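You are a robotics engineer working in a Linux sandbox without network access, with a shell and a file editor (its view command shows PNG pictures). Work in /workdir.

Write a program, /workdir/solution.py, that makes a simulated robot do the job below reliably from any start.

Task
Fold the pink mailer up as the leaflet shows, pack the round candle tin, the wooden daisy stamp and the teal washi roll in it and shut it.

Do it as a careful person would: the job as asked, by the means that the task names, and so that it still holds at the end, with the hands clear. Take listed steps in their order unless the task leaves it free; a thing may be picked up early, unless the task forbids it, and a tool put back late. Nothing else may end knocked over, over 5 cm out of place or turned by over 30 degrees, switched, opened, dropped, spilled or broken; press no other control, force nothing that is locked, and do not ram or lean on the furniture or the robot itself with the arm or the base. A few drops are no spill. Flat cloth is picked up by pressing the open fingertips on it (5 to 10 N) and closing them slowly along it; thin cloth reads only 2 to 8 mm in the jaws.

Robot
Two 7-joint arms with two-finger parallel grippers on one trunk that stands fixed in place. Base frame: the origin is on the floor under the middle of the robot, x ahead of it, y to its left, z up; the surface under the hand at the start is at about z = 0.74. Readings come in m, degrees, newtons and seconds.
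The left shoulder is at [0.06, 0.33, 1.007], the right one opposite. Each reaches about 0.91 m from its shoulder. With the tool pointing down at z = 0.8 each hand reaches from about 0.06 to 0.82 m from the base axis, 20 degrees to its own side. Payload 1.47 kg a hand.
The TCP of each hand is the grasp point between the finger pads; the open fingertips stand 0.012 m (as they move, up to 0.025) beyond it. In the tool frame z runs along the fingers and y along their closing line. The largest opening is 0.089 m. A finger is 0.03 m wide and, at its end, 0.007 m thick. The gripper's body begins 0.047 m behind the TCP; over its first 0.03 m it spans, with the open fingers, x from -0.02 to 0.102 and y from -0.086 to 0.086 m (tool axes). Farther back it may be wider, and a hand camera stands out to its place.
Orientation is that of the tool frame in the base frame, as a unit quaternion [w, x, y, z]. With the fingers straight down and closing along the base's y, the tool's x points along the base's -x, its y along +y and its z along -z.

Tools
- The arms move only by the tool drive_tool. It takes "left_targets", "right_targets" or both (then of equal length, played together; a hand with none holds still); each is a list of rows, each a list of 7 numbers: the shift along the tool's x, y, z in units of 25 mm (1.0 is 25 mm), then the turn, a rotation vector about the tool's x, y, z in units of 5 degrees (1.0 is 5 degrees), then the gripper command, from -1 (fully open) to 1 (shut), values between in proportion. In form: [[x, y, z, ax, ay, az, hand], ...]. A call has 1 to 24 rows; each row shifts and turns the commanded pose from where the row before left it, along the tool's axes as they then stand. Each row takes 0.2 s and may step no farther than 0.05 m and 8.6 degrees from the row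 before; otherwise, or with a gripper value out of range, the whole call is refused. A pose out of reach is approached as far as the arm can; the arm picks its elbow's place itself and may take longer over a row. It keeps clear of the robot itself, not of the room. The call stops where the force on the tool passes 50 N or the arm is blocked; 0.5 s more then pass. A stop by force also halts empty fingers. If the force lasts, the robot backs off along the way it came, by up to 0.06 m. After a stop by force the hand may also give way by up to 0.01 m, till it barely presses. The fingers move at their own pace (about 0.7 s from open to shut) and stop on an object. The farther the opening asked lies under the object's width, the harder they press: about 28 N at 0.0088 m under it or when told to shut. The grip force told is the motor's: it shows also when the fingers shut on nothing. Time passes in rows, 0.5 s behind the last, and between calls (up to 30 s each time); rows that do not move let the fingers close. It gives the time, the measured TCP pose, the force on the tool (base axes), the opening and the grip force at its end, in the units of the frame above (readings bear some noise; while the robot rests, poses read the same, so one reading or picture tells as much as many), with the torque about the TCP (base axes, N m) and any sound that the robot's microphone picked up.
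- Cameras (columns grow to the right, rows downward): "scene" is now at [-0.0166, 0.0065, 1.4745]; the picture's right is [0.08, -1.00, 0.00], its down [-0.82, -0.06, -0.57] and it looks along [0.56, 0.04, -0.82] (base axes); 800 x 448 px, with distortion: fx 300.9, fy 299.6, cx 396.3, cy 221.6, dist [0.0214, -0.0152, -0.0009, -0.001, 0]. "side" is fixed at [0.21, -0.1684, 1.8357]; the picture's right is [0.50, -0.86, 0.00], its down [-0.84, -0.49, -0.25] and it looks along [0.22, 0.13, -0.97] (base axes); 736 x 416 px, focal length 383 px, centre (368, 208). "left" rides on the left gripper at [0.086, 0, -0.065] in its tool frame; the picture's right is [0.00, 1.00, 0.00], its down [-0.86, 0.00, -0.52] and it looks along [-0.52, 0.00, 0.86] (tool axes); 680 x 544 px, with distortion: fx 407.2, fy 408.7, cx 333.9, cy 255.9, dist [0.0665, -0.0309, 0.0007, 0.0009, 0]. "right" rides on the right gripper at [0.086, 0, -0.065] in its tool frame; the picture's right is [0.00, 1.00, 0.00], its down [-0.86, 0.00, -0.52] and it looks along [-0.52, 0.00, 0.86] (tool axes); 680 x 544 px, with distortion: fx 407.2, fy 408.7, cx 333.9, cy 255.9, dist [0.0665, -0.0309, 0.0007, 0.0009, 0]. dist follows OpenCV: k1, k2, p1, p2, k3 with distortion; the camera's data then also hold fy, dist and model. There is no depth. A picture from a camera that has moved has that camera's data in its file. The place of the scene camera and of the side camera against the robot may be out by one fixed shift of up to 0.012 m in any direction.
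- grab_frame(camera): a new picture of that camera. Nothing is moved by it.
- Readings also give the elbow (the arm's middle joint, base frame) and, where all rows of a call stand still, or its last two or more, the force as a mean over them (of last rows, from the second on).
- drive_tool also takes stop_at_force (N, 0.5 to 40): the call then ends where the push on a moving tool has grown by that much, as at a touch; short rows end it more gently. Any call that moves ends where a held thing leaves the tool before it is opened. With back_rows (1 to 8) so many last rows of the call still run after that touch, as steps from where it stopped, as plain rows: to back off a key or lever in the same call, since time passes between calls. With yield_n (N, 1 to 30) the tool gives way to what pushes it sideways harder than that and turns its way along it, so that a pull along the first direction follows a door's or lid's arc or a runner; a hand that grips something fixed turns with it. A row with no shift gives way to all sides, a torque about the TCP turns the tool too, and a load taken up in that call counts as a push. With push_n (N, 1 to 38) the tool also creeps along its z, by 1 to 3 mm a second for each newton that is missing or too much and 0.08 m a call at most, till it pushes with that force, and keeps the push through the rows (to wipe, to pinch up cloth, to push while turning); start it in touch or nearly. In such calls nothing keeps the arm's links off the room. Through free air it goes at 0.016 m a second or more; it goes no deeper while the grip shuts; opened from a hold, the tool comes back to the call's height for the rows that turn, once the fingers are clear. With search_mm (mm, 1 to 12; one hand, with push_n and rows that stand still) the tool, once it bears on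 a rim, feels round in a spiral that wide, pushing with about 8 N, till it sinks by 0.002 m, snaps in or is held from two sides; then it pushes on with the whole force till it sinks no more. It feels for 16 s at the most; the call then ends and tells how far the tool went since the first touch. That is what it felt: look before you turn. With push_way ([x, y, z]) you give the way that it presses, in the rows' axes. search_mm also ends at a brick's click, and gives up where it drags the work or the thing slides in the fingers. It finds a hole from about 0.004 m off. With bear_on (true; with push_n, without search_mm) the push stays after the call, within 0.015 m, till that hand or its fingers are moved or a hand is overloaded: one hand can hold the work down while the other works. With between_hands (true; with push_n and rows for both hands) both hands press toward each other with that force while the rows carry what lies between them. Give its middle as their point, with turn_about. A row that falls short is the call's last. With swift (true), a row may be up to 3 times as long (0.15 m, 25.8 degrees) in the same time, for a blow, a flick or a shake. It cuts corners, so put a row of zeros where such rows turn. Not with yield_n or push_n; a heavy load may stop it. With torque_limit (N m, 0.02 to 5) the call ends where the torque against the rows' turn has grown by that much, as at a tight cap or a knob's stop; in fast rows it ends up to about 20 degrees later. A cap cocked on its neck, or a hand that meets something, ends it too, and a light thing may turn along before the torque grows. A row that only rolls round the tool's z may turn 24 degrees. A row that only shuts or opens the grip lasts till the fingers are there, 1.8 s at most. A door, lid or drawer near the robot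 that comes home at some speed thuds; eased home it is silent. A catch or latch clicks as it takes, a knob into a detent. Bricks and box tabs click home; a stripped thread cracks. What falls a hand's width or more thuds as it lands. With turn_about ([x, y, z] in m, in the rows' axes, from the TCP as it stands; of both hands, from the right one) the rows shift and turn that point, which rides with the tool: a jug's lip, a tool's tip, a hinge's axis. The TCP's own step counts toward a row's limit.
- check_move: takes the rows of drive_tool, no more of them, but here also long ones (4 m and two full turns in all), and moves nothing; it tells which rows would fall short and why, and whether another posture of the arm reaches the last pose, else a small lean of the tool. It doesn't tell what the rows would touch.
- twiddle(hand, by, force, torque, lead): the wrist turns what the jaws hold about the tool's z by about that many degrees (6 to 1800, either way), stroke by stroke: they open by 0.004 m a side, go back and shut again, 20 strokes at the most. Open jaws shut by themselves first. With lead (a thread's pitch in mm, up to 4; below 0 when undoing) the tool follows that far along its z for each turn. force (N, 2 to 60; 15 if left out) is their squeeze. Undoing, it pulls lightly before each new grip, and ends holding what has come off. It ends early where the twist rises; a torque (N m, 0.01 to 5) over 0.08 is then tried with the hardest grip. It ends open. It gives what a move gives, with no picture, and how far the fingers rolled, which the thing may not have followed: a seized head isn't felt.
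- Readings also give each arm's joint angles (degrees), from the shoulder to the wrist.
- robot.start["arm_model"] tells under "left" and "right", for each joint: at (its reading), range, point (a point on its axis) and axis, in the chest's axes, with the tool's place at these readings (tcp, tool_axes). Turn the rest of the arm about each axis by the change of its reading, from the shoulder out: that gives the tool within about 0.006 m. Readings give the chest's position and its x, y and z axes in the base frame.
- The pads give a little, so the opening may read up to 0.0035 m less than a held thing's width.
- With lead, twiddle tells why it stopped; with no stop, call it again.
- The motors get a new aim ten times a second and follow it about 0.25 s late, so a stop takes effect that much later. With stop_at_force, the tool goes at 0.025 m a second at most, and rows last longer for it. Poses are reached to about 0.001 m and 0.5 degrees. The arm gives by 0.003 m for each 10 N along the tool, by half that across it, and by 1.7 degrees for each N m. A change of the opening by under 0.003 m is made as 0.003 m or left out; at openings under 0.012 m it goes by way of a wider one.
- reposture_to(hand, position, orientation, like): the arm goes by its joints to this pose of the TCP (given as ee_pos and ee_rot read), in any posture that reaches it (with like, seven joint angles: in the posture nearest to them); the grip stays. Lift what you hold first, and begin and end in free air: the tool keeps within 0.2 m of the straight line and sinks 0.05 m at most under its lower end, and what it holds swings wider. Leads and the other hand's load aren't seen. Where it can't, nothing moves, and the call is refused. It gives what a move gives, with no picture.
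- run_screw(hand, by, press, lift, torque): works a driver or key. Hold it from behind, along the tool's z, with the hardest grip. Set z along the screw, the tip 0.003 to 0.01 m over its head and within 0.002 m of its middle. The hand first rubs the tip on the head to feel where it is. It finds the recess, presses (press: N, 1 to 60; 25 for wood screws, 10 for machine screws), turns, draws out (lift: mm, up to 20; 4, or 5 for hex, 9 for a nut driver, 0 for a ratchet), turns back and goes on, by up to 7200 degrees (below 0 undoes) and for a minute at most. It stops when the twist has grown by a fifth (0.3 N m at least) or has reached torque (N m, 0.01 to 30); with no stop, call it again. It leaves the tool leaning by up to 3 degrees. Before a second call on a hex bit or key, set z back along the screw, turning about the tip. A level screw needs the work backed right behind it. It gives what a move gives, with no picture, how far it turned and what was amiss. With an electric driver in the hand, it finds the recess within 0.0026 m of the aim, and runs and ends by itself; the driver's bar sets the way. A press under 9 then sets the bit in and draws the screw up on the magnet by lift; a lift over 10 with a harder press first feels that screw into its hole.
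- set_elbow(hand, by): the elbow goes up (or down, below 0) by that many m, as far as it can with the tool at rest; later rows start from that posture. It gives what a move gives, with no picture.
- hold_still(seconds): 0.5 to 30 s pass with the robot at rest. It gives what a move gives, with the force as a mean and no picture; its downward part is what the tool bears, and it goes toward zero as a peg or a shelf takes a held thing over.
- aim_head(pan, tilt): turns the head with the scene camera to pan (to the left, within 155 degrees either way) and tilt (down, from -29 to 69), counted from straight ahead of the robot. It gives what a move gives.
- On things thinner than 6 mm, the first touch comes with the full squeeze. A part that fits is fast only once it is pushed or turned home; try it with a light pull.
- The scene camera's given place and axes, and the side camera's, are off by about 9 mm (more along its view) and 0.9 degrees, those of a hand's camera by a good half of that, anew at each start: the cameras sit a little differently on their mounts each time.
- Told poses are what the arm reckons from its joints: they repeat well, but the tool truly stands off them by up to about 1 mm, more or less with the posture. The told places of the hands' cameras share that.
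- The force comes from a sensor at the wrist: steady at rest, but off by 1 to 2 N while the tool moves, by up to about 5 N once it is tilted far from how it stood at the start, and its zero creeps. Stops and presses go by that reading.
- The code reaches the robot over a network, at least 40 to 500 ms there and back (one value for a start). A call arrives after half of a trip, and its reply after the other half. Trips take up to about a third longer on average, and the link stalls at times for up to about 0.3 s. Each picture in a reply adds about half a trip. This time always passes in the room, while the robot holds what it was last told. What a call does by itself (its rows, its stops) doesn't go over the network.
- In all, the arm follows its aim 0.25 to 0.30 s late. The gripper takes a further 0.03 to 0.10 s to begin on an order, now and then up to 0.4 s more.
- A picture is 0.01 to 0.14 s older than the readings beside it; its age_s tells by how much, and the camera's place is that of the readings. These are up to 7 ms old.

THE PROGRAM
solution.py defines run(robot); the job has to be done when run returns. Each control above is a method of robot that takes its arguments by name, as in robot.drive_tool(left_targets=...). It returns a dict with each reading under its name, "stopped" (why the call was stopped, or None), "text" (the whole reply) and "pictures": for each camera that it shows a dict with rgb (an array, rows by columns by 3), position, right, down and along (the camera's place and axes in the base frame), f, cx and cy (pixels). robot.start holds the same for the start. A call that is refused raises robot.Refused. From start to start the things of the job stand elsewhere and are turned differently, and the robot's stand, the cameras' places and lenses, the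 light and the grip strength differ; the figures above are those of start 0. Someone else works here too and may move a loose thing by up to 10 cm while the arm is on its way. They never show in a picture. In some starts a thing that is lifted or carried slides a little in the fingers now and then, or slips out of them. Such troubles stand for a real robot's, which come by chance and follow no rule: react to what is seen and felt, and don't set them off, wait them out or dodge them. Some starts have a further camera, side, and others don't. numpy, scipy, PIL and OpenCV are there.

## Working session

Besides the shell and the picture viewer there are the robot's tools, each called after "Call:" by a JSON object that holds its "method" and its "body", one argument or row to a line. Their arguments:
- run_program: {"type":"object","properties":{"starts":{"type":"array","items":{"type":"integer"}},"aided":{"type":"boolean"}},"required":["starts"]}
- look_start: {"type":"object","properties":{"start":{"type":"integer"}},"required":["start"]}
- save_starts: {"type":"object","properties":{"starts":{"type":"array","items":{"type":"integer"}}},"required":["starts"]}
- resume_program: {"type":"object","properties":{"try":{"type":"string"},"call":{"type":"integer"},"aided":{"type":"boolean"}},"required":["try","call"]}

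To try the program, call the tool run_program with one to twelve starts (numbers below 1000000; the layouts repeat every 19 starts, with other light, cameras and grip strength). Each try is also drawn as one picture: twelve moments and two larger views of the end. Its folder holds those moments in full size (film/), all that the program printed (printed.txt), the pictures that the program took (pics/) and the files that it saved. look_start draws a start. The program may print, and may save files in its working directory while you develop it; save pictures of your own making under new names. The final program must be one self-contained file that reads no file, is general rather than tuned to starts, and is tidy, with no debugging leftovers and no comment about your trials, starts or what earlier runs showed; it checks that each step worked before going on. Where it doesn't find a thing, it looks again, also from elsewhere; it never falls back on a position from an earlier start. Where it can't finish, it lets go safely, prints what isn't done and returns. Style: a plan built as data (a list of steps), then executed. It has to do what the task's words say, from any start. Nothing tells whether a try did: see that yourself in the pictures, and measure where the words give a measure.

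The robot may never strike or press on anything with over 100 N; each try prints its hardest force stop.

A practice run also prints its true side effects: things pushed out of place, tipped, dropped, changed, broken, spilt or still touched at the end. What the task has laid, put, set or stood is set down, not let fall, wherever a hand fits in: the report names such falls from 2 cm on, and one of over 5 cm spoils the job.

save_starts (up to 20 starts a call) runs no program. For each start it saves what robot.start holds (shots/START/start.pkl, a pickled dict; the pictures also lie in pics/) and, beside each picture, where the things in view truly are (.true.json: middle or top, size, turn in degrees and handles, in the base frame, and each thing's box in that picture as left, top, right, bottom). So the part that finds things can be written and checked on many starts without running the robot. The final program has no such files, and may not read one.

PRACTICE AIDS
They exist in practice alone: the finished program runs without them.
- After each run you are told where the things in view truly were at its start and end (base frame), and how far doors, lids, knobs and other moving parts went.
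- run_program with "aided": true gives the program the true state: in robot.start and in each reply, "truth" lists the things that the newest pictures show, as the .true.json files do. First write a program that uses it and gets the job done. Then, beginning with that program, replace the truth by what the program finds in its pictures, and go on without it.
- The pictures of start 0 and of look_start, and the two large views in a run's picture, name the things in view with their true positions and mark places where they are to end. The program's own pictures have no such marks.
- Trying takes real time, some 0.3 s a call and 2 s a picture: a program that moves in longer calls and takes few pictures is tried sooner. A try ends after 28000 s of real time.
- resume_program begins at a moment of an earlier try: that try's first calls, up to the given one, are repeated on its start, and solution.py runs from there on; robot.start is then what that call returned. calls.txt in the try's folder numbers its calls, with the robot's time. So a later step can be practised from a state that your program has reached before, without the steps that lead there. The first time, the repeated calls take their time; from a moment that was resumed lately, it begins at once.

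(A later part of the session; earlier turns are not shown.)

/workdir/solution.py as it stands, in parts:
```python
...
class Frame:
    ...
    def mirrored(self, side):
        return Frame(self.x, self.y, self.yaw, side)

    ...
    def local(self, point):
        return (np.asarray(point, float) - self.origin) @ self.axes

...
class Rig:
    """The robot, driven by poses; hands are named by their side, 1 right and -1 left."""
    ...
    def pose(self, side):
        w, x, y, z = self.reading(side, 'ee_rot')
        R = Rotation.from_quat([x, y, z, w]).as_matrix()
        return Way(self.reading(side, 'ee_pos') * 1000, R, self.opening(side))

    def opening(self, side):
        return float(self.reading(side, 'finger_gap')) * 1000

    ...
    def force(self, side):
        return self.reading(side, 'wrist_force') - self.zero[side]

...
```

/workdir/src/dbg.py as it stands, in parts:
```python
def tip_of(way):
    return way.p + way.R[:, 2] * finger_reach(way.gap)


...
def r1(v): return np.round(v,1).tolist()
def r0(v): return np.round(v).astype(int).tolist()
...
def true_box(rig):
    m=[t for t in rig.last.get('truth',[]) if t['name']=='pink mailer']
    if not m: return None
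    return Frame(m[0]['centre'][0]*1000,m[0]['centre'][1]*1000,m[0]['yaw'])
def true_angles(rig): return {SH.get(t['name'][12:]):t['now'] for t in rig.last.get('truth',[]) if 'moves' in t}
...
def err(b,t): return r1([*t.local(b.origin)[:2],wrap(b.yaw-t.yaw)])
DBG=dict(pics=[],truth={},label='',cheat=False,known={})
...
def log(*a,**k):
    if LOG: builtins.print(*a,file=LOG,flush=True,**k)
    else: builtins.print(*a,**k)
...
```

```bash
cd /workdir; cat src/f_fold.py; sed -n 330,420p src/a_core.py
```

```text
# ---------------------------------------------------------------- folding the walls
# Each fold is written for the right hand; for the left one the mailer's frame is mirrored.

Hold = namedtuple('Hold', 'point facing lean gap push')
STATION_X = 495.0


def come_over(job, side, way_in):
    """Bring a hand high over the pose that way_in gives for the mailer's frame, look again, and give that pose."""
    job.rig.travel({side: shifted(way_in(job.box.mirrored(side)), 90 * UP)}, 255)
    job.look_past(side)
    return way_in(job.box.mirrored(side))


def hold_down(job, side, hold):
    """Bear on the mailer with one hand, and see where that leaves it."""
    rise = tip_extent(tool_axes(hold.facing, hold.lean), UP, hold.gap) if hold.point[2] < WALL else 0.0
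    way = come_over(job, side, lambda frame: frame.way(hold.point + rise * UP, hold.facing, hold.lean, hold.gap))
    job.rig.move(side, shifted(way, 90 * UP), shifted(way, 30 * UP), step=25)
    job.rig.press(side, way, job.box.mirrored(side).axes @ hold.push)
    job.angles.pop('floor', None)
    job.look_past(side)


def swung(frame, way, pivot, axis, angle):
    """A pose turned about a line of the frame."""
    R = turn(frame.axes @ axis * frame.side, angle)
    pivot = frame.world(pivot)
    return Way(pivot + R @ (way.p - pivot), R @ way.R, way.gap)


def front_wall(job, side):
    """Lift the front wall from beneath, where it overhangs the table, and press it far over so that it stays up."""
    rig, frame = job.rig, job.box.mirrored(side)

    def at(y, z, lean):
        return frame.way((55, y, z), 90, (0, lean), on=(15, 0, 0))

    def arc(angle):
        return at(-HALF_WIDTH - 48 * cos(angle) - 1.5 * sin(angle), 1.5 + 48 * sin(angle) - 1.5 * cos(angle), -25)

    if job.desk.local(frame.world((55, -104, 0)))[1] > -9:
        raise Trouble('the front wall does not overhang the table')
    rig.travel({side: at(-130, 20, -25)})
    rig.move(side, at(-125, -17, -25), at(-104, -17, -25), *map(arc, span(-10, 105, 11)), step=12)
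    for _ in range(2):
        rig.move(side, at(-30, 46, -15), at(-12, 42, -5), at(3, 32, 0), step=4)
        rig.insist(side, at(8, 21, 0), 12, 17)
        rig.move(side, at(-5, 40, 0), at(-35, 45, -25), at(-60, 49, -25), step=15)
    rig.move(side, at(-90, 50, -25), step=15)


def pinch_front(job, side, x, height, lean=0.0):
    rig = job.rig
    grip = job.box.mirrored(side).way((x, -HALF_WIDTH, height), 0, (lean, 0))
    rig.travel({side: shifted(grip, (82 - height) * UP, 36)})
    rig.move(side, shifted(grip, 0, 36), step=15)
    rig.mind(side, 8)
    rig.move(side, grip)
    if not 1.5 < rig.opening(side) < 5:
        raise Trouble('the front wall is not between the fingers')
    return grip


def station(job):
    """Where the folding goes on once the front wall stands."""
    inset = np.clip(STATION_X - job.desk.x, HALF_WIDTH + 15, 200)
    return Frame(*job.desk.world([job.route[-1, 0], inset, 0])[:2], job.desk.yaw)


def crease_back(job, side):
    """With the back wall held down, tip the rest up by the front wall, so that the back wall stays raised
    enough for a finger to get under it; then set the mailer down at its station."""
    rig, frame = job.rig, job.box.mirrored(side)
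    grip = pinch_front(job, side, 50, 30, 35)

    def raised(angle):
        return swung(frame, grip, (0, HALF_WIDTH, 1.5), (1, 0, 0), -angle)

    rig.move(side, *map(raised, span(0, 50, 4)), *map(raised, span(50, 20, 5)))
    job.withdraw(-side)
    placed = station(job).mirrored(side).way((50, -HALF_WIDTH, 30), 0, (35, 0))
    rig.move(side, *map(raised, span(20, 1, 4)), shifted(placed, UP), placed, step=12)
    rig.nudge(side, 0, 30)
    job.box = station(job)


def back_wall(job, side):
    """Lift the lid and back wall from beneath, and press the wall far over."""
    rig, frame = job.rig, job.box.mirrored(side)

    def at(angle, radius, x, lean):
        point = (x, HALF_WIDTH + radius * cos(angle) + 1.5 * sin(angle), 1.5 + radius * sin(angle) - 1.5 * cos(angle))
        return frame.way(point, 90, lean, on=(-15, 0, 0))

    rig.travel({side: frame.way((110, 228, 50), 90, (40, -8), on=(-15, 0, 0))})
    rig.move(side, at(10, 165, 91, (40, -8)), *(at(a, 145, 91, (40, 0.4 * a - 12)) for a in span(12, 50, 7)),
             *(at(a, 140, 88, (40, 8)) for a in span(57, 85, 7)), at(92, 125, 80, (38, 18)),
             at(95, 95, 65, (30, 22)), at(97, 70, 50, (25, 24)), at(100, 52, 42, (20, 25)), step=15)
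    give = rig.give(side) @ frame.axes
    for _ in range(2):
        rig.move(side, *(shifted(at(a, 52, 36, (8, 25)), -give @ [0, 5, up])
                         for a, up in ((115, 2), (130, 6), (145, 10))), step=8)
        rig.insist(side, at(160, 52, 36, (8, 25)), 20, 26)
        rig.dwell(3)
        rig.move(side, *(at(a, 50, 38, (10, 27)) for a in span(150, 100, 10)), step=10)
    rig.move(side, at(95, 50, 55, (28, 25)), at(75, 55, 75, (42, 22)), step=10)
    rig.move(side, *(frame.way(p, 90, (45, 15)) for p in ((95, 118, 35), (180, 125, 50))))


def ear(job, side, end):
    """Sweep an ear in with the shut fingers, till it nearly meets its wall."""
    rig, frame = job.rig, job.box.mirrored(side)

    def at(angle, radius=34.0):
        late = np.clip((angle - 30) / 110, 0, 1)
        lean = (40 - 15 * late, -22 * late * end)
        R = tool_axes(180, lean)
        outward, normal = np.array([cos(angle), -end * sin(angle), 0]), np.array([sin(angle), end * cos(angle), 0])
        hinge = np.array([EAR_HINGE, end * (HALF_WIDTH + 2), 18 + tip_extent(R, UP)])
        return frame.way(hinge + radius * outward + (CARD / 2 + tip_extent(R, normal)) * normal, 180, lean)

    behind = shifted(at(15), frame.axes @ [-5, 62 * end, 0])
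    rig.travel({side: shifted(behind, frame.axes @ [30, 0, 30])})
    rig.move(side, behind, at(15), *map(at, span(30, 164, 15)), step=12)
    rig.move(side, *(at(a, 30) for a in span(155, 50, 15)), step=12)
    rig.nudge(side, frame.axes @ [40, 0, 40])


def front_ear(job, side):
    ear(job, side, -1)


def back_ear(job, side):
    ear(job, side, 1)


def back_upright(job, side):
    """Push the back wall upright again, or its ears would stand too high for the sides to roll over them."""
    rig, frame = job.rig, job.box.mirrored(side)

    def at(x, behind):
        return frame.way((x, HALF_WIDTH + CARD / 2 + 7 + behind, 21), 180, (58, 0))

    rig.travel({side: shifted(at(150, 18), 30 * UP)})
    rig.move(side, at(125, 16), at(94, 16), step=12)
    rig.feel(side, at(94, -6), 7, 2)
    rig.move(side, at(94, 8), at(125, 10), shifted(at(150, 18), 30 * UP), step=15)


def crease_side(job, side):
    """Roll the mailer onto a side flap, so that the flap stays raised enough for a finger to get under it."""
    come_over(job, side, lambda frame: frame.way((50, -HALF_WIDTH, 18), gap=36))
    rig, frame = job.rig, job.box.mirrored(side)
    grip = pinch_front(job, side, 50, 18)

    def rolled(angle):
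        return swung(frame, shifted(grip, UP * min(angle / 5, 2)), (HALF_LENGTH, 0, 1.5), (0, 1, 0), angle)

    rig.move(side, *map(rolled, span(0, 52, 4)), *map(rolled, span(52, 0, 6)))
    rig.nudge(side, 0, 30)
    rig.nudge(side, 60 * UP)


def side_wall(job, side):
    """Raise the side flap, crease its top down on the ears, roll it over them between the open fingers,
    pinch its tabs into their slots, and press it home from above."""
    rig, frame = job.rig, job.box.mirrored(side)

    def inner_tip(x, z, lean, gap):
        return frame.way((x, 0, z), 90, (lean, -6), gap, on=(0, -gap / 2, 0))

    def clasp(x, z, lean, slack=0.0):
        """The inner fingertip at x and z, the outer one against the upright wall."""
        return inner_tip(x, z, lean, (HALF_LENGTH + 2 + slack - x) / cos(lean))

    def under(angle, radius, gap):
        return inner_tip(HALF_LENGTH + radius * cos(angle), radius * sin(angle), 42, gap)

    def over(angle):
        reach, top = np.interp(angle, (110, 150), (40, 47)), min(max(angle / 2, angle - 12), 98)
        return (HALF_LENGTH - 6.9 * sin(top) - reach * sin(angle) + 1.5 * cos(angle),
                59.5 + 6.9 * cos(top) + reach * cos(angle) + 1.5 * sin(angle), np.interp(angle, (60, 150), (42, 3)))

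    stood = job.angles.get(('outer', side), 0) > 82
    if job.angles.get(('top', side), 0) + job.angles.get(('inner', side), 0) > 60:
        rig.travel({side: inner_tip(125, 90, 52, 60)})
    else:
        rig.travel({side: under(14, 150, 0)})
        rig.move(side, under(5, 135, 0), under(6, 106, 0),
                 *(under(a, 104, np.clip(1.2 * (a - 25), 0, 60)) for a in span(12, 90, 6)),
                 *(inner_tip(*over(a), 60) for a in span(15, 45, 6)), step=12)
    rig.move(side, *(clasp(*pose) for pose in np.linspace((66, 90, 52, 3), (85, 66, 42, 2), 8)), step=8)
    rig.insist(side, clasp(83, 54.5, 42, 2), 9, 18)
    rig.move(side, *(clasp(*pose) for pose in np.linspace((83, 60, 42), over(96), 8)),
             *(clasp(*over(a)) for a in span(102, 144, 6)), step=8)
    rig.heard = ''
    for x, z in ((67.3, 13), (70.3, 14), (73.3, 16), (76.3, 18), (79.3, 20), (82.3, 22.5), (85.3, 25), (88.3, 27)):
        rig.move(side, clasp(x, z, 0))
    rig.move(side, frame.way((95, 0, 27), 90, (0, -6)))
    thickness = rig.opening(side)
    rig.nudge(side, 0, 24)
    rig.nudge(side, 46 * UP)
    if not 7 < thickness < 13:
        raise Trouble('the inner wall did not come down against the ears')
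    top = frame.way((95, 0, 61), 90, (0, -3))
    rig.move(side, shifted(top, 12 * UP, 24), shifted(top, 10 * UP))
    rig.move(side, top, shifted(top, -28 * rig.give(side) @ UP), step=4)
    rig.move(side, top, shifted(top, 20 * UP), step=8)
    if stood or 'click' in rig.heard:
        job.locked.add(side)
        """Press down to a pose against a load of first to most N, making up for the give of the arm."""
        give = self.give(side) @ UP
        self.move(side, shifted(way, -first * give), step=5)
        for _ in range(2):
            more = min((self.pose(side).p - way.p)[2] / give[2], most - self.force(side)[2])
            if more < 2.5:
                return
            self.nudge(side, -more * give, step=3)

    def dwell(self, seconds):
        self.last = self.robot.hold_still(seconds=seconds)

    def ease(self, side, rise=25.0):
        """Take the load off a pressing hand and lift it."""
        self.bearing.discard(side)
        free = self.pose(side)._replace(gap=self.aim[side].gap)
        self.move(side, free, shifted(free, 6 * UP), shifted(free, rise * UP), step=10)
        self.settle(side)

    def drawn_in(self, side, way):
        """The pose, shifted toward the shoulder as far as it takes to bring the wrist well within reach."""
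        out = way.p - 247 * way.R[:, 2] - self.arm[side].points[1]
        too_far = np.hypot(*out[:2]) - np.sqrt(705 ** 2 - out[2] ** 2)
        return shifted(way, -max(too_far, 0) * unit([*out[:2], 0]))

    def reaches(self, side, way):
        return np.allclose(self.drawn_in(side, way).p, way.p)
```

```bash
cd /workdir; cat src/c_job.py; cat dev/m.sh; cat src/dbg.py; ls runs/113_start35/pics | grep png | tr '\n' ' '
```

```text
# ---------------------------------------------------------------- what is known, and looking

CAMERAS = ('left', 'right', 'scene')
AHEAD = Frame(0.0, 0.0, -90.0)

Load = namedtuple('Load', 'side name taken_at')


class Job:
    """The robot and all that it has seen."""

    def __init__(self, robot):
        self.rig = Rig(robot)
        self.mounts = {name: np.zeros(6) for name in CAMERAS}
        self.desk = self.box = self.route = self.clutter = self.load = None
        self.angles, self.angles_before, self.things = {}, {}, {}
        self.locked, self.set_down, self.failed = set(), set(), 0
        self.sought = {name: [] for name in KINDS}

    def view(self, name):
        """A picture; one that is washed out is taken again."""
        for _ in range(3):
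            picture = self.rig.robot.grab_frame(camera=name)['pictures'][name]
            if np.mean(picture['rgb'][::4, ::4, 0] >= 254) < 0.15:
                break
        return View(name, picture, self.mounts[name], self.rig.limbs())

    def look(self, *guesses, cameras=CAMERAS):
        """Measure the mailer's place and folds; each guess gives angles that some creases may have by now."""
        views = [self.view(name) for name in cameras]
        worked = {name for guess in guesses for name in guess}
        fits = [measure(views, self.box, {**self.angles, **guess}, worked) for guess in guesses or [{}]]
        fit = max(fits, key=lambda fit: overlap(views, fit.box, fit.angles))
        if fit.agreement < 0.5:
            raise Trouble('the mailer is not seen where it should be')
        self.box, self.angles = fit.box, fit.angles
        return views

    def look_past(self, side):
        """Measure the mailer while one hand is over it."""
        self.look(cameras=(HAND[-side], 'scene'))

    def inspect(self, *guesses):
        """Measure the mailer with both hands clear; where it is not seen, first seek it over the whole table."""
        self.withdraw(*sorted(HAND, key=lambda side: side in self.rig.bearing))
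        try:
            return self.look(*guesses)
        except Trouble:
            self.stand_wide()
        view = self.view('scene')
        angles = {**self.angles, **guesses[0]} if guesses else self.angles
        self.box = rough_place(view, self.box, angles, np.arange(0, 360, 5), 300)
        self.withdraw(1, -1)
        return self.look(*guesses)

    def perch(self, side):
        """From where a hand's camera overlooks the mailer, with the hand clear of it."""
        middle = Frame(np.clip(self.box.x, 440, 560), np.clip(self.box.y, -80, 80), -90, side)
        return middle.way((190, 20, 245), 0, (12, 0), OPEN)

    def withdraw(self, *sides):
        """Take hands back to their perches, and their arms into the resting posture."""
        rig = self.rig
        for side in sides:
            if side in rig.bearing:
                rig.ease(side)
            if np.linalg.norm(rig.aim[side].p - self.perch(side).p) > 15:
                rig.travel({side: self.perch(side)}, 255)
            if abs(rig.posture(side, rig.aim[side])[0] - rig.joints(side))[[0, 2]].max() > 50:
                rig.nudge(side, 60 * UP)
                rig.unwind(side, rig.aim[side])
                rig.move(side, self.perch(side))

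    def stand_wide(self):
        """Both hands out to the sides, so that the head sees the whole table."""
        self.rig.travel({side: wide_way(side) for side in HAND}, 255)


def wide_way(side):
    return AHEAD.mirrored(side).way((440, 450, 310), 90, (0, -30), OPEN)


def measure(views, box, angles, worked):
    """Fit the mailer where it last was; if that is poor, also where the last view shows it."""
    slack = {name: 3.0 for name in PANELS if name != 'floor' and angles} | dict.fromkeys(worked, 20.0)
    fit = fit_mailer(views, box, angles, slack)
    if fit.agreement < 0.7:
        rough = rough_place(views[-1], box, angles, box.yaw + np.arange(-45, 46, 5), 150)
        fit = max(fit, fit_mailer(views, rough, angles, slack), key=lambda fit: fit.agreement)
    return fit
#!/bin/bash
cd /workdir
( cat dev/st10.py src/[a-h]_*.py src/dbg.py; if [ -n "$1" ]; then python -c "import sys,zlib,base64; print('STATE=',repr(base64.b64encode(zlib.compress(open(sys.argv[1],'rb').read())).decode()))" $1; fi; cat - ) > solution.py; python -m py_compile solution.py

def tip_of(way):
    return way.p + way.R[:, 2] * finger_reach(way.gap)


np.set_printoptions(suppress=True,linewidth=200)
SH={'front wall':'F','back wall':'B','left front ear':'eLF','right front ear':'eRF','left back ear':'eLB','right back ear':'eRB','left outer wall':'oL','right outer wall':'oR','left wall top':'tL','right wall top':'tR','left inner wall':'iL','right inner wall':'iR','lid':'lid','left lid wing':'wL','right lid wing':'wR','tuck flap':'tuck'}
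def r1(v): return np.round(v,1).tolist()
def r0(v): return np.round(v).astype(int).tolist()
_ri=Rig.__init__
def _init(s,robot):
    if 'arm_model' not in robot.start:
        for k in ('arm_model','chest position','chest axes'): robot.start.setdefault(k,ST10[k])
    _ri(s,robot)
Rig.__init__=_init
def grab(rig,c):
    r=rig.robot.grab_frame(camera=c)
    if 'truth' in r: rig.last['truth']=r['truth']
    return r
def true_box(rig):
    m=[t for t in rig.last.get('truth',[]) if t['name']=='pink mailer']
    if not m: return None
    return Frame(m[0]['centre'][0]*1000,m[0]['centre'][1]*1000,m[0]['yaw'])
def true_angles(rig): return {SH.get(t['name'][12:]):t['now'] for t in rig.last.get('truth',[]) if 'moves' in t}
def show(job,label):
    rig=job.rig; T=true_angles(rig); B=job.box.mirrored(1)
    m=[t for t in rig.last.get('truth',[]) if t['name']=='pink mailer']
    box=(r0(B.local(np.array(m[0]['centre'])*1000)),r1(wrap(m[0]['yaw']-B.yaw)),m[0]['tilt']) if m else ''
    S=job.__dict__.setdefault('seen',{}); ch=[k for k in SH.values() if k in T and abs(T[k]-S.get(k,0))>1.5]; S.update({k:T[k] for k in ch})
    if box==S.get('box'): box=''
    else: S['box']=box
    print(label,'|',' '.join(f"{k}={T[k]:.0f}" for k in ch),'|',box,
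      *[f"{n}{r0(B.local(tip_of(rig.pose(s))))}{r0(rig.force(s)@B.axes)}" for n,s in (('L',-1),('R',1)) if rig.pose(s).p[2]<TABLE+190])
def qs(rig): print('   q',r0(rig.joints(-1)),r0(rig.joints(1)))
_drive=Rig.drive
def _d2(s,ways,*a,**kw):
    n=len(s.heard); _drive(s,ways,*a,**kw); n=max(n,DBG.get('hn',0) if DBG.get('hn',0)<=len(s.heard) else 0); DBG['hn']=len(s.heard)
    for l in s.heard[n:].split('\n'):
        if l.strip() and not l.startswith(('left_','right_','chest','head ','time','stops so far')) and 'joints allow' not in l: log('   >>',f"#{s.robot.n}",l[:110].split('; the comm')[0])
    a,c=[s.arm[h].limbs(s.joints(h),s.opening(h)) for h in HAND]
    D=np.linalg.norm(a[:,None,:3]-c[None,:,:3],axis=2)-a[:,None,3]-c[None,:,3]
    if D.min()<3: print('   NEAR',round(D.min()),r0(np.unravel_index(D.argmin(),D.shape)))
    for h in ways:
        A=s.arm[h]; q=s.joints(h); m=np.minimum(q-A.low,A.high-q)
        if m.min()<4: print('   LIMIT',HAND[h],r0(q))
Rig.drive=_d2
_show=show
def show(job,label): _show(job,f"#{getattr(job.rig.robot,'n','')} {label}")
def guarded(f):
    def run(robot):
        try: f(robot)
        except Trouble as e:
            import traceback; print('TROUBLE',str(e)[:170],[f.name for f in traceback.extract_tb(e.__traceback__)][2:])
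    return run
def fine(job,side,label=''):
    rig=job.rig; T=true_angles(rig); B=job.box.mirrored(side); s='R' if side>0 else 'L'
    print(label,r1([T.get(k+s,np.nan) for k in 'oti']),r1(B.local(tip_of(rig.pose(side)))),r1(rig.force(side)@B.axes))
def true_items(truth):
    out={}
    for t in truth:
        k={'round candle tin':'tin','wooden daisy stamp':'stamp','washi roll':'roll'}.get(t['name'])
        if k=='roll' and t['centre'][1]>0.245: k='yellow'
        if k: out[k]=np.r_[np.array(t['centre'])*1000,t['yaw'],t['tilt']]
    return out

import pickle,base64,zlib,time as _time
KEY={'F':'front','B':'back','lid':'lid','tuck':'tuck'}
for _s,_c in ((1,'R'),(-1,'L')): KEY.update({f'e{_c}F':('ear',_s,-1),f'e{_c}B':('ear',_s,1),'o'+_c:('outer',_s),'t'+_c:('top',_s),'i'+_c:('inner',_s),'w'+_c:('wing',_s)})
YEK={v:k for k,v in KEY.items()}
def err(b,t): return r1([*t.local(b.origin)[:2],wrap(b.yaw-t.yaw)])
DBG=dict(pics=[],truth={},label='',cheat=False,known={})
def merge_truth(r):
    for t in r.get('truth',[]): DBG['truth'][(t['name'],t['centre'][1]>0.245 if t['name']=='washi roll' else 0)]=t
class Count:
    def __init__(s,robot,n=0): s._r=robot; s.n=n; s.start=robot.start; s.Refused=robot.Refused
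    def __getattr__(s,k):
        f=getattr(s._r,k)
        def g(**kw):
            s.n+=1; r=f(**kw)
            if k!='grab_frame': DBG['pics']=[]; DBG['truth']={}
            else:
                c=kw['camera']; p=dict(r['pictures'][c]); p['png']=cv2.imencode('.png',p.pop('rgb')[:,:,::-1])[1]
                DBG['pics']=[q for q in DBG['pics'] if q[0]!=c]+[(c,p)]
            merge_truth(r)
            if r.get('stopped') and 'left the tool' in r['stopped']: log('   LEFT',s.n,r['stopped'][11:32],r0(r['left_wrist_force']),r0(r['right_wrist_force']),DBG['job'].rig.bearing)
            return r
        return g
def dump(job,tag,**more):
    rig=job.rig
    pickle.dump(dict(label=DBG['label'],pics=DBG['pics'],truth=list(DBG['truth'].values()),mounts=job.mounts,last={k:v for k,v in rig.last.items() if k not in('pictures','truth')},start={k:rig.robot.start[k] for k in ('arm_model','chest position','chest axes')},**more),open(f'{tag}{rig.robot.n:03d}.pkl','wb'))
import builtins
LOG=open('log.txt','a') if not globals().get('OFFLINE') else None
def log(*a,**k):
    if LOG: builtins.print(*a,file=LOG,flush=True,**k)
    else: builtins.print(*a,**k)
_look=Job.look
def _l2(job,*guesses,cameras=CAMERAS):
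    expected=guesses[0] if guesses else None
    prior=dict(box0=(job.box.x,job.box.y,job.box.yaw),angles0=dict(job.angles),expected=expected,guesses=guesses)
    try: views=_look(job,*guesses,cameras=cameras)
    finally: dump(job,'look',**prior)
    rig=job.rig; rig.last['truth']=list(DBG['truth'].values()); T=true_box(rig)
    moved=np.hypot(job.box.x-prior['box0'][0],job.box.y-prior['box0'][1])
    if moved>25 and job.angles: print('   BOX MOVED',rig.robot.n,round(moved))
    if T is None: log(f' #{rig.robot.n} look',r1([job.box.x,job.box.y,job.box.yaw]),' '.join(f'{YEK.get(k,k)}={job.angles[k]:.0f}' for k in expected or ())); return views
    A={KEY[k]:v for k,v in true_angles(rig).items() if k}; e=err(job.box,T); K=DBG['known']
    ch=' '.join(f'{YEK[k]}={v:.0f}'+(f'({job.angles.get(k,0):.0f})' if abs(job.angles.get(k,0)-v)>4 else '') for k,v in A.items() if abs(K.get(k,0)-v)>2.5 or abs(job.angles.get(k,0)-v)>12)
    K.update({k:v for k,v in A.items() if abs(K.get(k,0)-v)>2.5})
    log(f' #{rig.robot.n}',r0([T.x,T.y,T.yaw]),'err',e,ch,' '.join(f'~{YEK.get(k,k)}={job.angles[k]:.0f}' for k in expected or () if k not in A))
    return views
Job.look=_l2
def save(job,label):
    S={k:v for k,v in job.__dict__.items() if k not in('rig','seen','load')}
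    S={k:('Frame',v.x,v.y,v.yaw) if isinstance(v,Frame) else {n:tuple(t) for n,t in v.items()} if k=='things' else v for k,v in S.items()}
    S['_n']=job.rig.robot.n; S['_gaps']={h:job.rig.aim[h].gap for h in HAND}; S['_start']={k:job.rig.robot.start[k] for k in ('arm_model','chest position','chest axes')}; S['_known']=DBG['known']
    pickle.dump(S,open(f"state{S['_n']:03d}.pkl",'wb')); DBG['label']=label; log(f"#{S['_n']} {label}")
def restore(robot):
    if 'STATE' not in globals(): DBG['job']=Job(Count(robot,0)); return DBG['job']
    S=pickle.loads(zlib.decompress(base64.b64decode(STATE))); robot.start.update(S.pop('_start')); job=Job(Count(robot,S.pop('_n'))); DBG['known']=S.pop('_known'); DBG['job']=job
    for h,g in S.pop('_gaps').items(): job.rig.aim[h]=job.rig.aim[h]._replace(gap=g)
    for k,v in S.items(): setattr(job,k,Frame(*v[1:]) if isinstance(v,tuple) and v and v[0]=='Frame' else {n:Thing(*t) for n,t in v.items()} if k=='things' else v)
    if job.angles.get(('inner',-1),0)>80: job.locked={1,-1}
    return job
_ft=find_thing
def find_thing(view,kind,middle,reach,base=0.0,**kw):
    t=_ft(view,kind,middle,reach,base,**kw); k=[n for n,q in KINDS.items() if q is kind][0]; T=true_items(DBG['truth'].values())
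    if DBG['pics']: dump(DBG['job'],'item',name=k,middle=middle,reach=reach,base=base); log(f'   #{DBG["job"].rig.robot.n} {k} {view.name} {r0(t.p)} s={t.score:.2f}',('err',r0(t.p-T[k][:3]+[0,0,kind.height/2]),round(wrap(2*(t.yaw-T[k][3]))/2) if k=='stamp' else '') if k in T else '')
    return t
def trace(job,side,keys,split=1):
    """print angles after every (split) poses of one hand"""
    rig=job.rig; mv=rig.move
    def m(h,*path,**k):
        if h!=side or not DBG.get('trace',True): return mv(h,*path,**k)
        for i in range(0,len(path),split):
            mv(h,*path[i:i+split],**k); T=true_angles(rig); B=job.box.mirrored(side)
            print(f'#{rig.robot.n}',' '.join(f'{T.get(q,np.nan):.0f}' for q in keys.split()),r0(B.local(tip_of(rig.pose(side)))),r0(rig.force(side)@B.axes),round(rig.opening(side)),r1(rig.reading(side,'wrist_torque')@B.axes),r0(rig.force(-side)@B.axes),err(job.box,true_box(rig)) if true_box(rig) else '')
    rig.move=m; print('   ',keys)
def play(robot,first=0,last=None,prep=None):
    job=restore(robot)
    if prep: prep(job)
    def wrapped(i,step):
        def act(job,*a):
            if job.box: save(job,f'{i} {step.title}')
            return step.act(job,*a)
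        return step._replace(act=act)
    left=execute(job,[wrapped(i,st) for i,st in enumerate(PLAN)][first:last])
    if left: print('FAILED at',left[0].title,'call',job.rig.robot.n)
    elif last is None: print('ALL DONE')
    else: save(job,'end')
    return job
_lg=let_go
def let_go(job): print('   (call',job.rig.robot.n,')'); log('   TROUBLE at',job.rig.robot.n); _lg(job)
def trace2(job,side,keys,split=1,cams=('scene',)):
    rig=job.rig; mv=rig.move
    def m(h,*path,**k):
        if h!=side: return mv(h,*path,**k)
        for i in range(0,len(path),split):
            mv(h,*path[i:i+split],**k)
            for c in cams: rig.robot.grab_frame(camera=c)
            rig.last['truth']=list(DBG['truth'].values()); T=true_angles(rig); B=job.box.mirrored(side)
            print(f'#{rig.robot.n}',' '.join(f'{T.get(q,np.nan):.0f}' for q in keys.split()),r0(B.local(tip_of(rig.pose(side)))),r0(rig.force(side)@B.axes),round(rig.opening(side)),r0(rig.force(-side)@B.axes),err(job.box,true_box(rig)) if true_box(rig) else '')
    rig.move=m; print('   ',keys)

_d3=Rig.drive
def _d4(s,ways,*a,**kw):
    before=dict(s.aim)
    try: _d3(s,ways,*a,**kw)
    except Stopped as e:
        if 'stop_at_force' not in kw:
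            import traceback
            log('   STOP',s.robot.n,[f.name for f in traceback.extract_stack()][-7:-1],[l for l in s.last['text'].split('\n') if not l.startswith(('left_','right_','chest','head ','time'))])
            for h,p in ways.items():
                log('     ',HAND[h],'q',r0(s.joints(h)),'at',r0(s.pose(h).p),'F',r0(s.force(h)),'path',[(r0(w.p),round(facing_and_lean(w.R)[0]),r0(facing_and_lean(w.R)[1])) for w in [before[h]]+p[:8]])
        raise
Rig.drive=_d4


_ease=Rig.ease
def _e2(s,side,*a):
    f=r0(s.force(side)); p=s.pose(side).p; _ease(s,side,*a); log('   ease',HAND[side],f,r0(s.pose(side).p-p))
Rig.ease=_e2
000_left.png 000_right.png 000_scene.png 000_side.png 007_scene.png 009_right.png 010_left.png 013_right.png 014_left.png 018_right.png 019_left.png 022_scene.png 025_right.png 034_scene.png 037_right.png 049_right.png 055_right.png 066_right.png 068_left.png 069_right.png 071_scene.png 077_left.png 078_right.png 079_scene.png 085_left.png 086_right.png 087_scene.png 093_left.png 094_right.png 095_scene.png 100_left.png 101_right.png 102_scene.png 106_left.png 107_right.png 108_scene.png 110_right.png 111_scene.png 117_right.png 118_scene.png 137_left.png 138_right.png 139_scene.png 141_right.png 142_scene.png 148_right.png 149_scene.png 161_left.png 163_right.png 164_scene.png 167_right.png 168_scene.png 174_right.png 175_scene.png 197_left.png 198_right.png 199_scene.png 201_left.png 202_scene.png 208_left.png 209_scene.png 220_left.png 221_right.png 222_scene.png 224_left.png 225_scene.png 231_left.png 232_scene.png 244_left.png 245_right.png 246_scene.png 248_right.png 249_scene.png 255_right.png 256_scene.png 267_left.png 268_right.png 269_scene.png 271_right.png 272_scene.png 278_right.png 279_scene.png 293_left.png 294_right.png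 295_scene.png 297_left.png 298_scene.png 306_left.png 307_right.png 308_scene.png 310_left.png 311_scene.png 319_left.png 320_right.png 321_scene.png 324_left.png 325_scene.png 331_left.png 332_scene.png 344_left.png 345_right.png 346_scene.png 348_right.png 349_scene.png 355_right.png 356_scene.png 383_left.png 384_right.png 385_scene.png 388_left.png 389_scene.png 395_left.png 396_scene.png 407_left.png 408_right.png 409_scene.png 411_right.png 412_scene.png 418_right.png 419_scene.png 432_left.png 433_right.png 434_scene.png 437_left.png 438_scene.png 444_left.png 445_scene.png 456_left.png 457_right.png 458_scene.png 460_right.png 461_scene.png 467_right.png 468_scene.png 494_left.png 495_right.png 496_scene.png 499_left.png 500_scene.png 506_left.png 507_scene.png 518_left.png 519_right.png 520_scene.png 522_right.png 523_scene.png 529_right.png 530_scene.png 553_left.png 554_right.png 555_scene.png 
```

View /workdir/runs/113_start35/film.png

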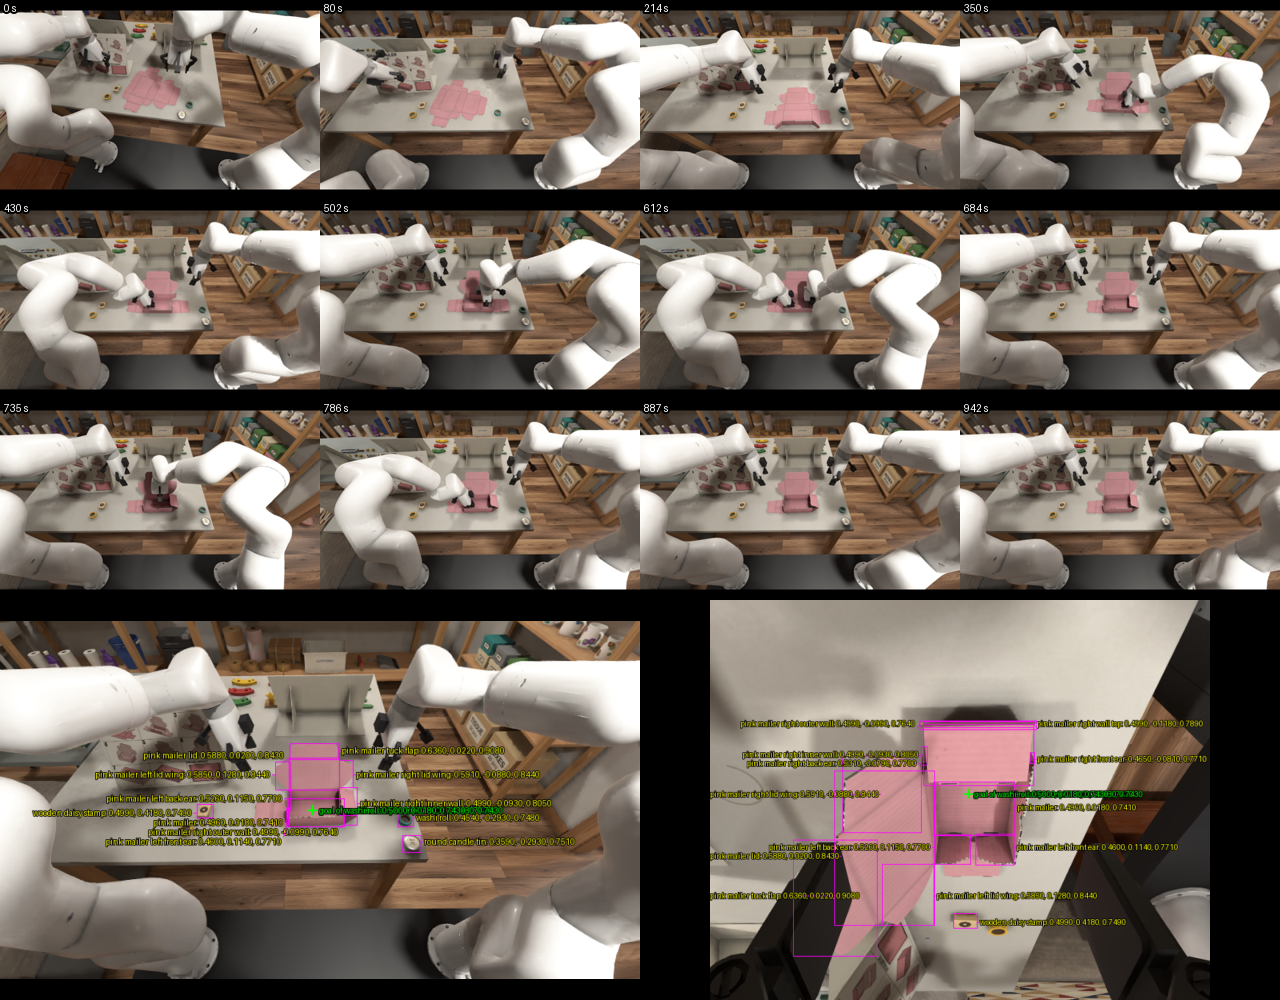

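```bash
cd /workdir; P=runs/113_start35/pics; python3 - <<'E'
import cv2,numpy as np
P='runs/113_start35/pics/'
names=['345_right','384_right','433_right','495_right','554_right','344_left','383_left','432_left','494_left','553_left']
ims=[]
for n in names:
    im=cv2.imread(P+n+'.png')
    c=im[130:400,230:500] if 'right' in n else im[150:420,180:450]
    c=cv2.resize(c,(380,380),interpolation=cv2.INTER_CUBIC); cv2.putText(c,n,(5,20),0,0.6,(0,255,0),2); ims.append(c)
cv2.imwrite('v/b.png',np.vstack([np.hstack(ims[:5]),np.hstack(ims[5:])]))
E
sed -n 300,430p runs/113_start35/calls.txt | tr '\n' ';'; ls runs/113_start35/pics | head -12
```

```text
300 543.0 s drive_tool;301 544.4 s drive_tool;302 546.4 s drive_tool;303 549.3 s drive_tool;304 551.4 s drive_tool;305 556.8 s drive_tool;306 558.6 s drive_tool;307 560.5 s drive_tool;308 565.9 s drive_tool;309 570.4 s drive_tool;310 570.5 s grab_frame;311 570.6 s grab_frame;312 570.8 s grab_frame;313 573.8 s drive_tool;314 573.9 s grab_frame;315 574.1 s grab_frame;316 575.9 s drive_tool;317 577.2 s drive_tool;318 579.0 s drive_tool;319 579.9 s drive_tool;320 580.7 s drive_tool;321 580.8 s grab_frame;322 581.0 s grab_frame;323 585.0 s drive_tool;324 590.5 s drive_tool;325 591.5 s drive_tool;326 594.0 s drive_tool;327 596.0 s drive_tool;328 600.0 s drive_tool;329 602.2 s drive_tool;330 603.6 s drive_tool;331 605.0 s drive_tool;332 606.4 s drive_tool;333 608.1 s drive_tool;334 609.1 s drive_tool;335 610.8 s drive_tool;336 611.6 s drive_tool;337 612.4 s drive_tool;338 613.8 s drive_tool;339 615.4 s drive_tool;340 616.5 s drive_tool;341 617.7 s drive_tool;342 618.7 s drive_tool;343 621.2 s drive_tool;344 623.1 s drive_tool;345 627.2 s drive_tool;346 628.8 s drive_tool;347 631.5 s drive_tool;348 631.6 s grab_frame;349 631.7 s grab_frame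;350 631.9 s grab_frame;351 638.0 s drive_tool;352 642.1 s drive_tool;353 642.2 s grab_frame;354 642.4 s grab_frame;355 644.8 s drive_tool;356 646.0 s drive_tool;357 648.1 s drive_tool;358 649.1 s drive_tool;359 650.0 s drive_tool;360 650.1 s grab_frame;361 650.2 s grab_frame;362 655.9 s drive_tool;363 657.3 s drive_tool;364 659.5 s drive_tool;365 662.6 s drive_tool;366 664.6 s drive_tool;367 670.1 s drive_tool;368 671.9 s drive_tool;369 673.8 s drive_tool;370 679.2 s drive_tool;371 683.7 s drive_tool;372 683.8 s grab_frame;373 683.9 s grab_frame;374 684.1 s grab_frame;375 687.7 s drive_tool;376 687.8 s grab_frame;377 687.9 s grab_frame;378 689.8 s drive_tool;379 691.0 s drive_tool;380 692.9 s drive_tool;381 693.9 s drive_tool;382 694.8 s drive_tool;383 694.9 s grab_frame;384 695.0 s grab_frame;385 699.9 s drive_tool;386 703.5 s drive_tool;387 705.5 s drive_tool;388 709.6 s drive_tool;389 710.5 s drive_tool;390 711.4 s drive_tool;391 712.7 s drive_tool;392 713.9 s drive_tool;393 715.9 s drive_tool;394 717.6 s drive_tool;395 721.6 s drive_tool;396 724.3 s drive_tool;397 724.4 s grab_frame;398 724.5 s grab_frame;399 724.7 s grab_frame;400 730.7 s drive_tool;401 734.7 s drive_tool;402 734.8 s grab_frame;403 735.0 s grab_frame;404 736.6 s drive_tool;405 737.9 s drive_tool;406 739.7 s drive_tool;407 740.8 s drive_tool;408 741.6 s drive_tool;409 741.7 s grab_frame;410 741.9 s grab_frame;411 747.6 s drive_tool;412 749.0 s drive_tool;413 751.0 s drive_tool;414 754.1 s drive_tool;415 756.2 s drive_tool;416 761.6 s drive_tool;417 763.5 s drive_tool;418 765.3 s drive_tool;419 770.8 s drive_tool;420 775.2 s drive_tool;421 775.3 s grab_frame;422 775.5 s grab_frame;423 775.6 s grab_frame;424 778.6 s drive_tool;425 778.7 s grab_frame;426 778.9 s grab_frame;427 780.6 s drive_tool;428 781.8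 s drive_tool;429 783.5 s drive_tool;430 785.2 s drive_tool;000_left.json
000_left.png
000_right.json
000_right.png
000_scene.json
000_scene.png
000_side.json
000_side.png
007_scene.json
007_scene.png
009_right.json
009_right.png
```

View /workdir/v/b.png

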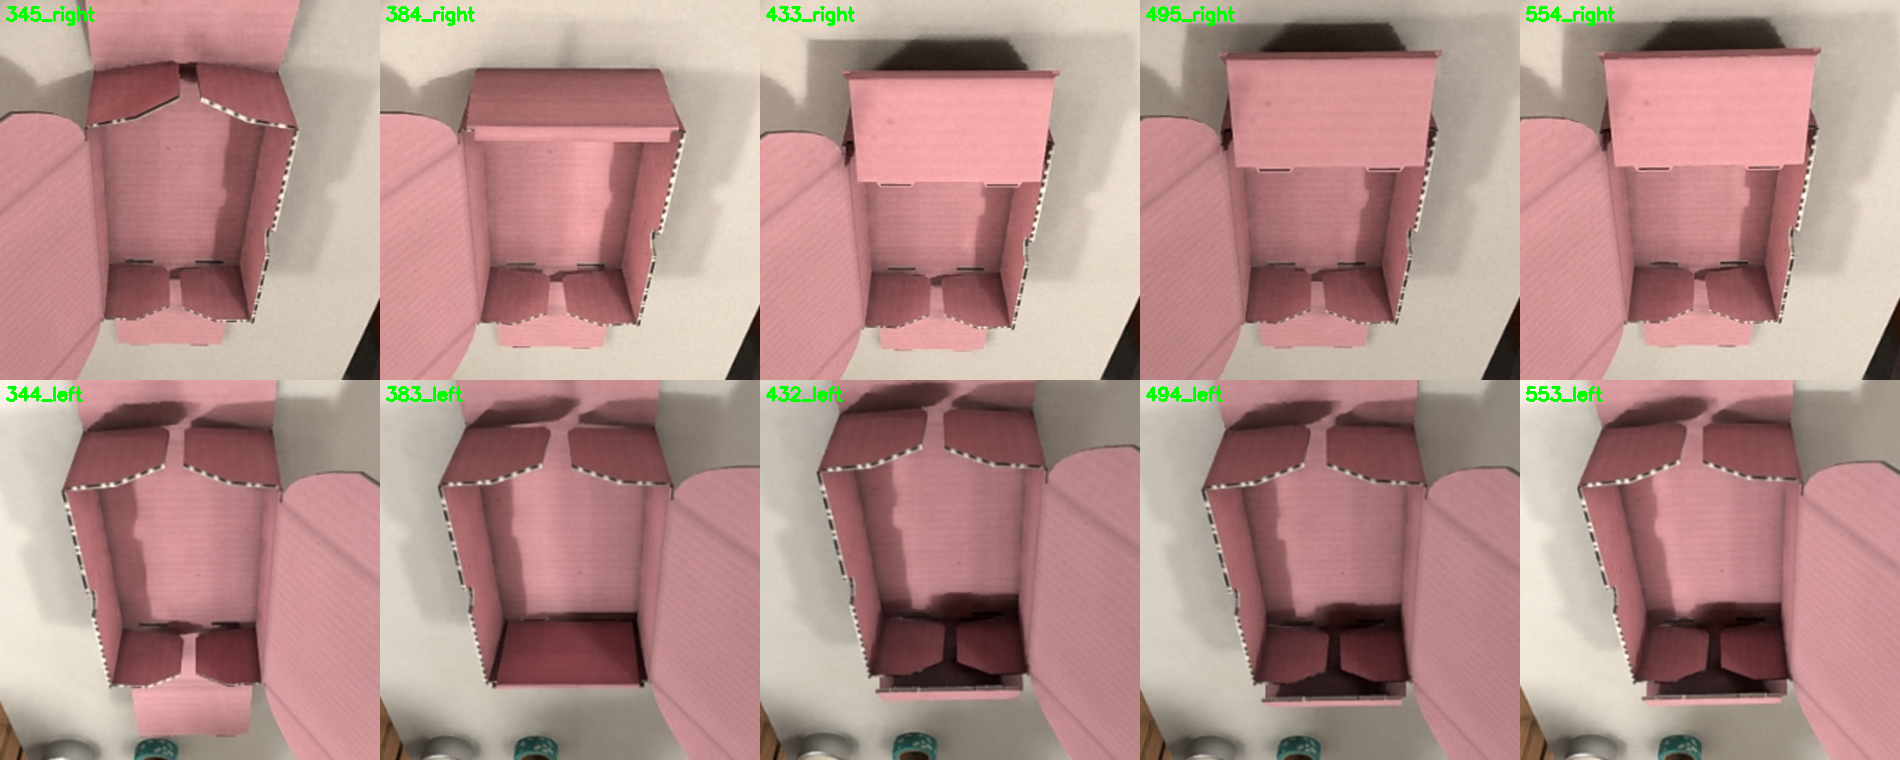

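```bash
cd /workdir; cp solution.py old/solution_v3.py; rm -rf old/src9; cp -r src old/src9; cat dev/sum.sh; python3 - <<'E'
import re
src=open('solution.py').read()
ns={}
exec(src,ns)
for i,s in enumerate(ns['PLAN']): print(i,s.title)
E
cat > dev/swlog.txt <<'E'
_d5=Rig.drive
def _d6(s,ways,*a,**kw):
    import traceback
    inside=any(f.name=='side_wall' for f in traceback.extract_stack())
    try: _d5(s,ways,*a,**kw)
    finally:
        if inside:
            job=DBG['job']; side=list(ways)[0]; B=job.box.mirrored(side); T=true_angles(s); c='R' if side>0 else 'L'
            tb=true_box(s)
            log(f'      #{s.robot.n}',' '.join(f'{T.get(q,np.nan):.0f}' for q in ('o'+c,'t'+c,'i'+c,'F','B',f'e{c}F',f'e{c}B')),'tip',r1(B.local(tip_of(s.pose(side)))),'F',r0(s.force(side)@B.axes),'gap',r1(s.opening(side)),'hold',r1(B.local(tip_of(s.pose(-side)))),r0(s.force(-side)@B.axes),err(job.box,tb) if tb else '')
Rig.drive=_d6
E
(cat dev/swlog.txt; echo "def run(robot): play(robot,0,12)") | dev/m.sh
```

```text
#!/bin/bash
for d in "$@"; do echo "== $d"; grep -E "TROUBLE|LIMIT|NEAR|stopped|>> .*(force|block|reach|thud)" $d/log.txt | cut -c1-170 | head -12; python - $d <<'P'
import sys,re
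L=open(sys.argv[1]+'/log.txt').read().split('\n')
E=[[float(v) for v in re.search(r'err \[(.*?)\]',l)[1].split(',')] for l in L if l.startswith(' #') and 'err [' in l]
import numpy as np
if E: print('  max box err',np.abs(E).max(0))
S={}
for l in L:
    m=re.match(r'   #\d+ (\w+) (\w+) .* s=([\d.]+)',l)
    if m: S.setdefault(m[1]+'/'+m[2][0],[]).append(m[3][1:])
print('  ',' '.join(k+':'+','.join(sorted(set(v))) for k,v in S.items()))
P
done
0 find the mailer
1 slide the blank to the table's edge
2 fold up the front wall
3 crease the back wall
4 fold up the back wall
5 fold in the left front ear
6 fold in the left back ear
7 fold in the right front ear
8 fold in the right back ear
9 crease the right side
10 set the back wall upright
11 fold and lock the right side
12 crease the left side
13 fold and lock the left side
14 fold the right wing
15 fold the left wing
16 fold the tuck flap
17 pack the round candle tin
18 pack the wooden daisy stamp
19 pack the teal washi roll
20 shut the lid
```

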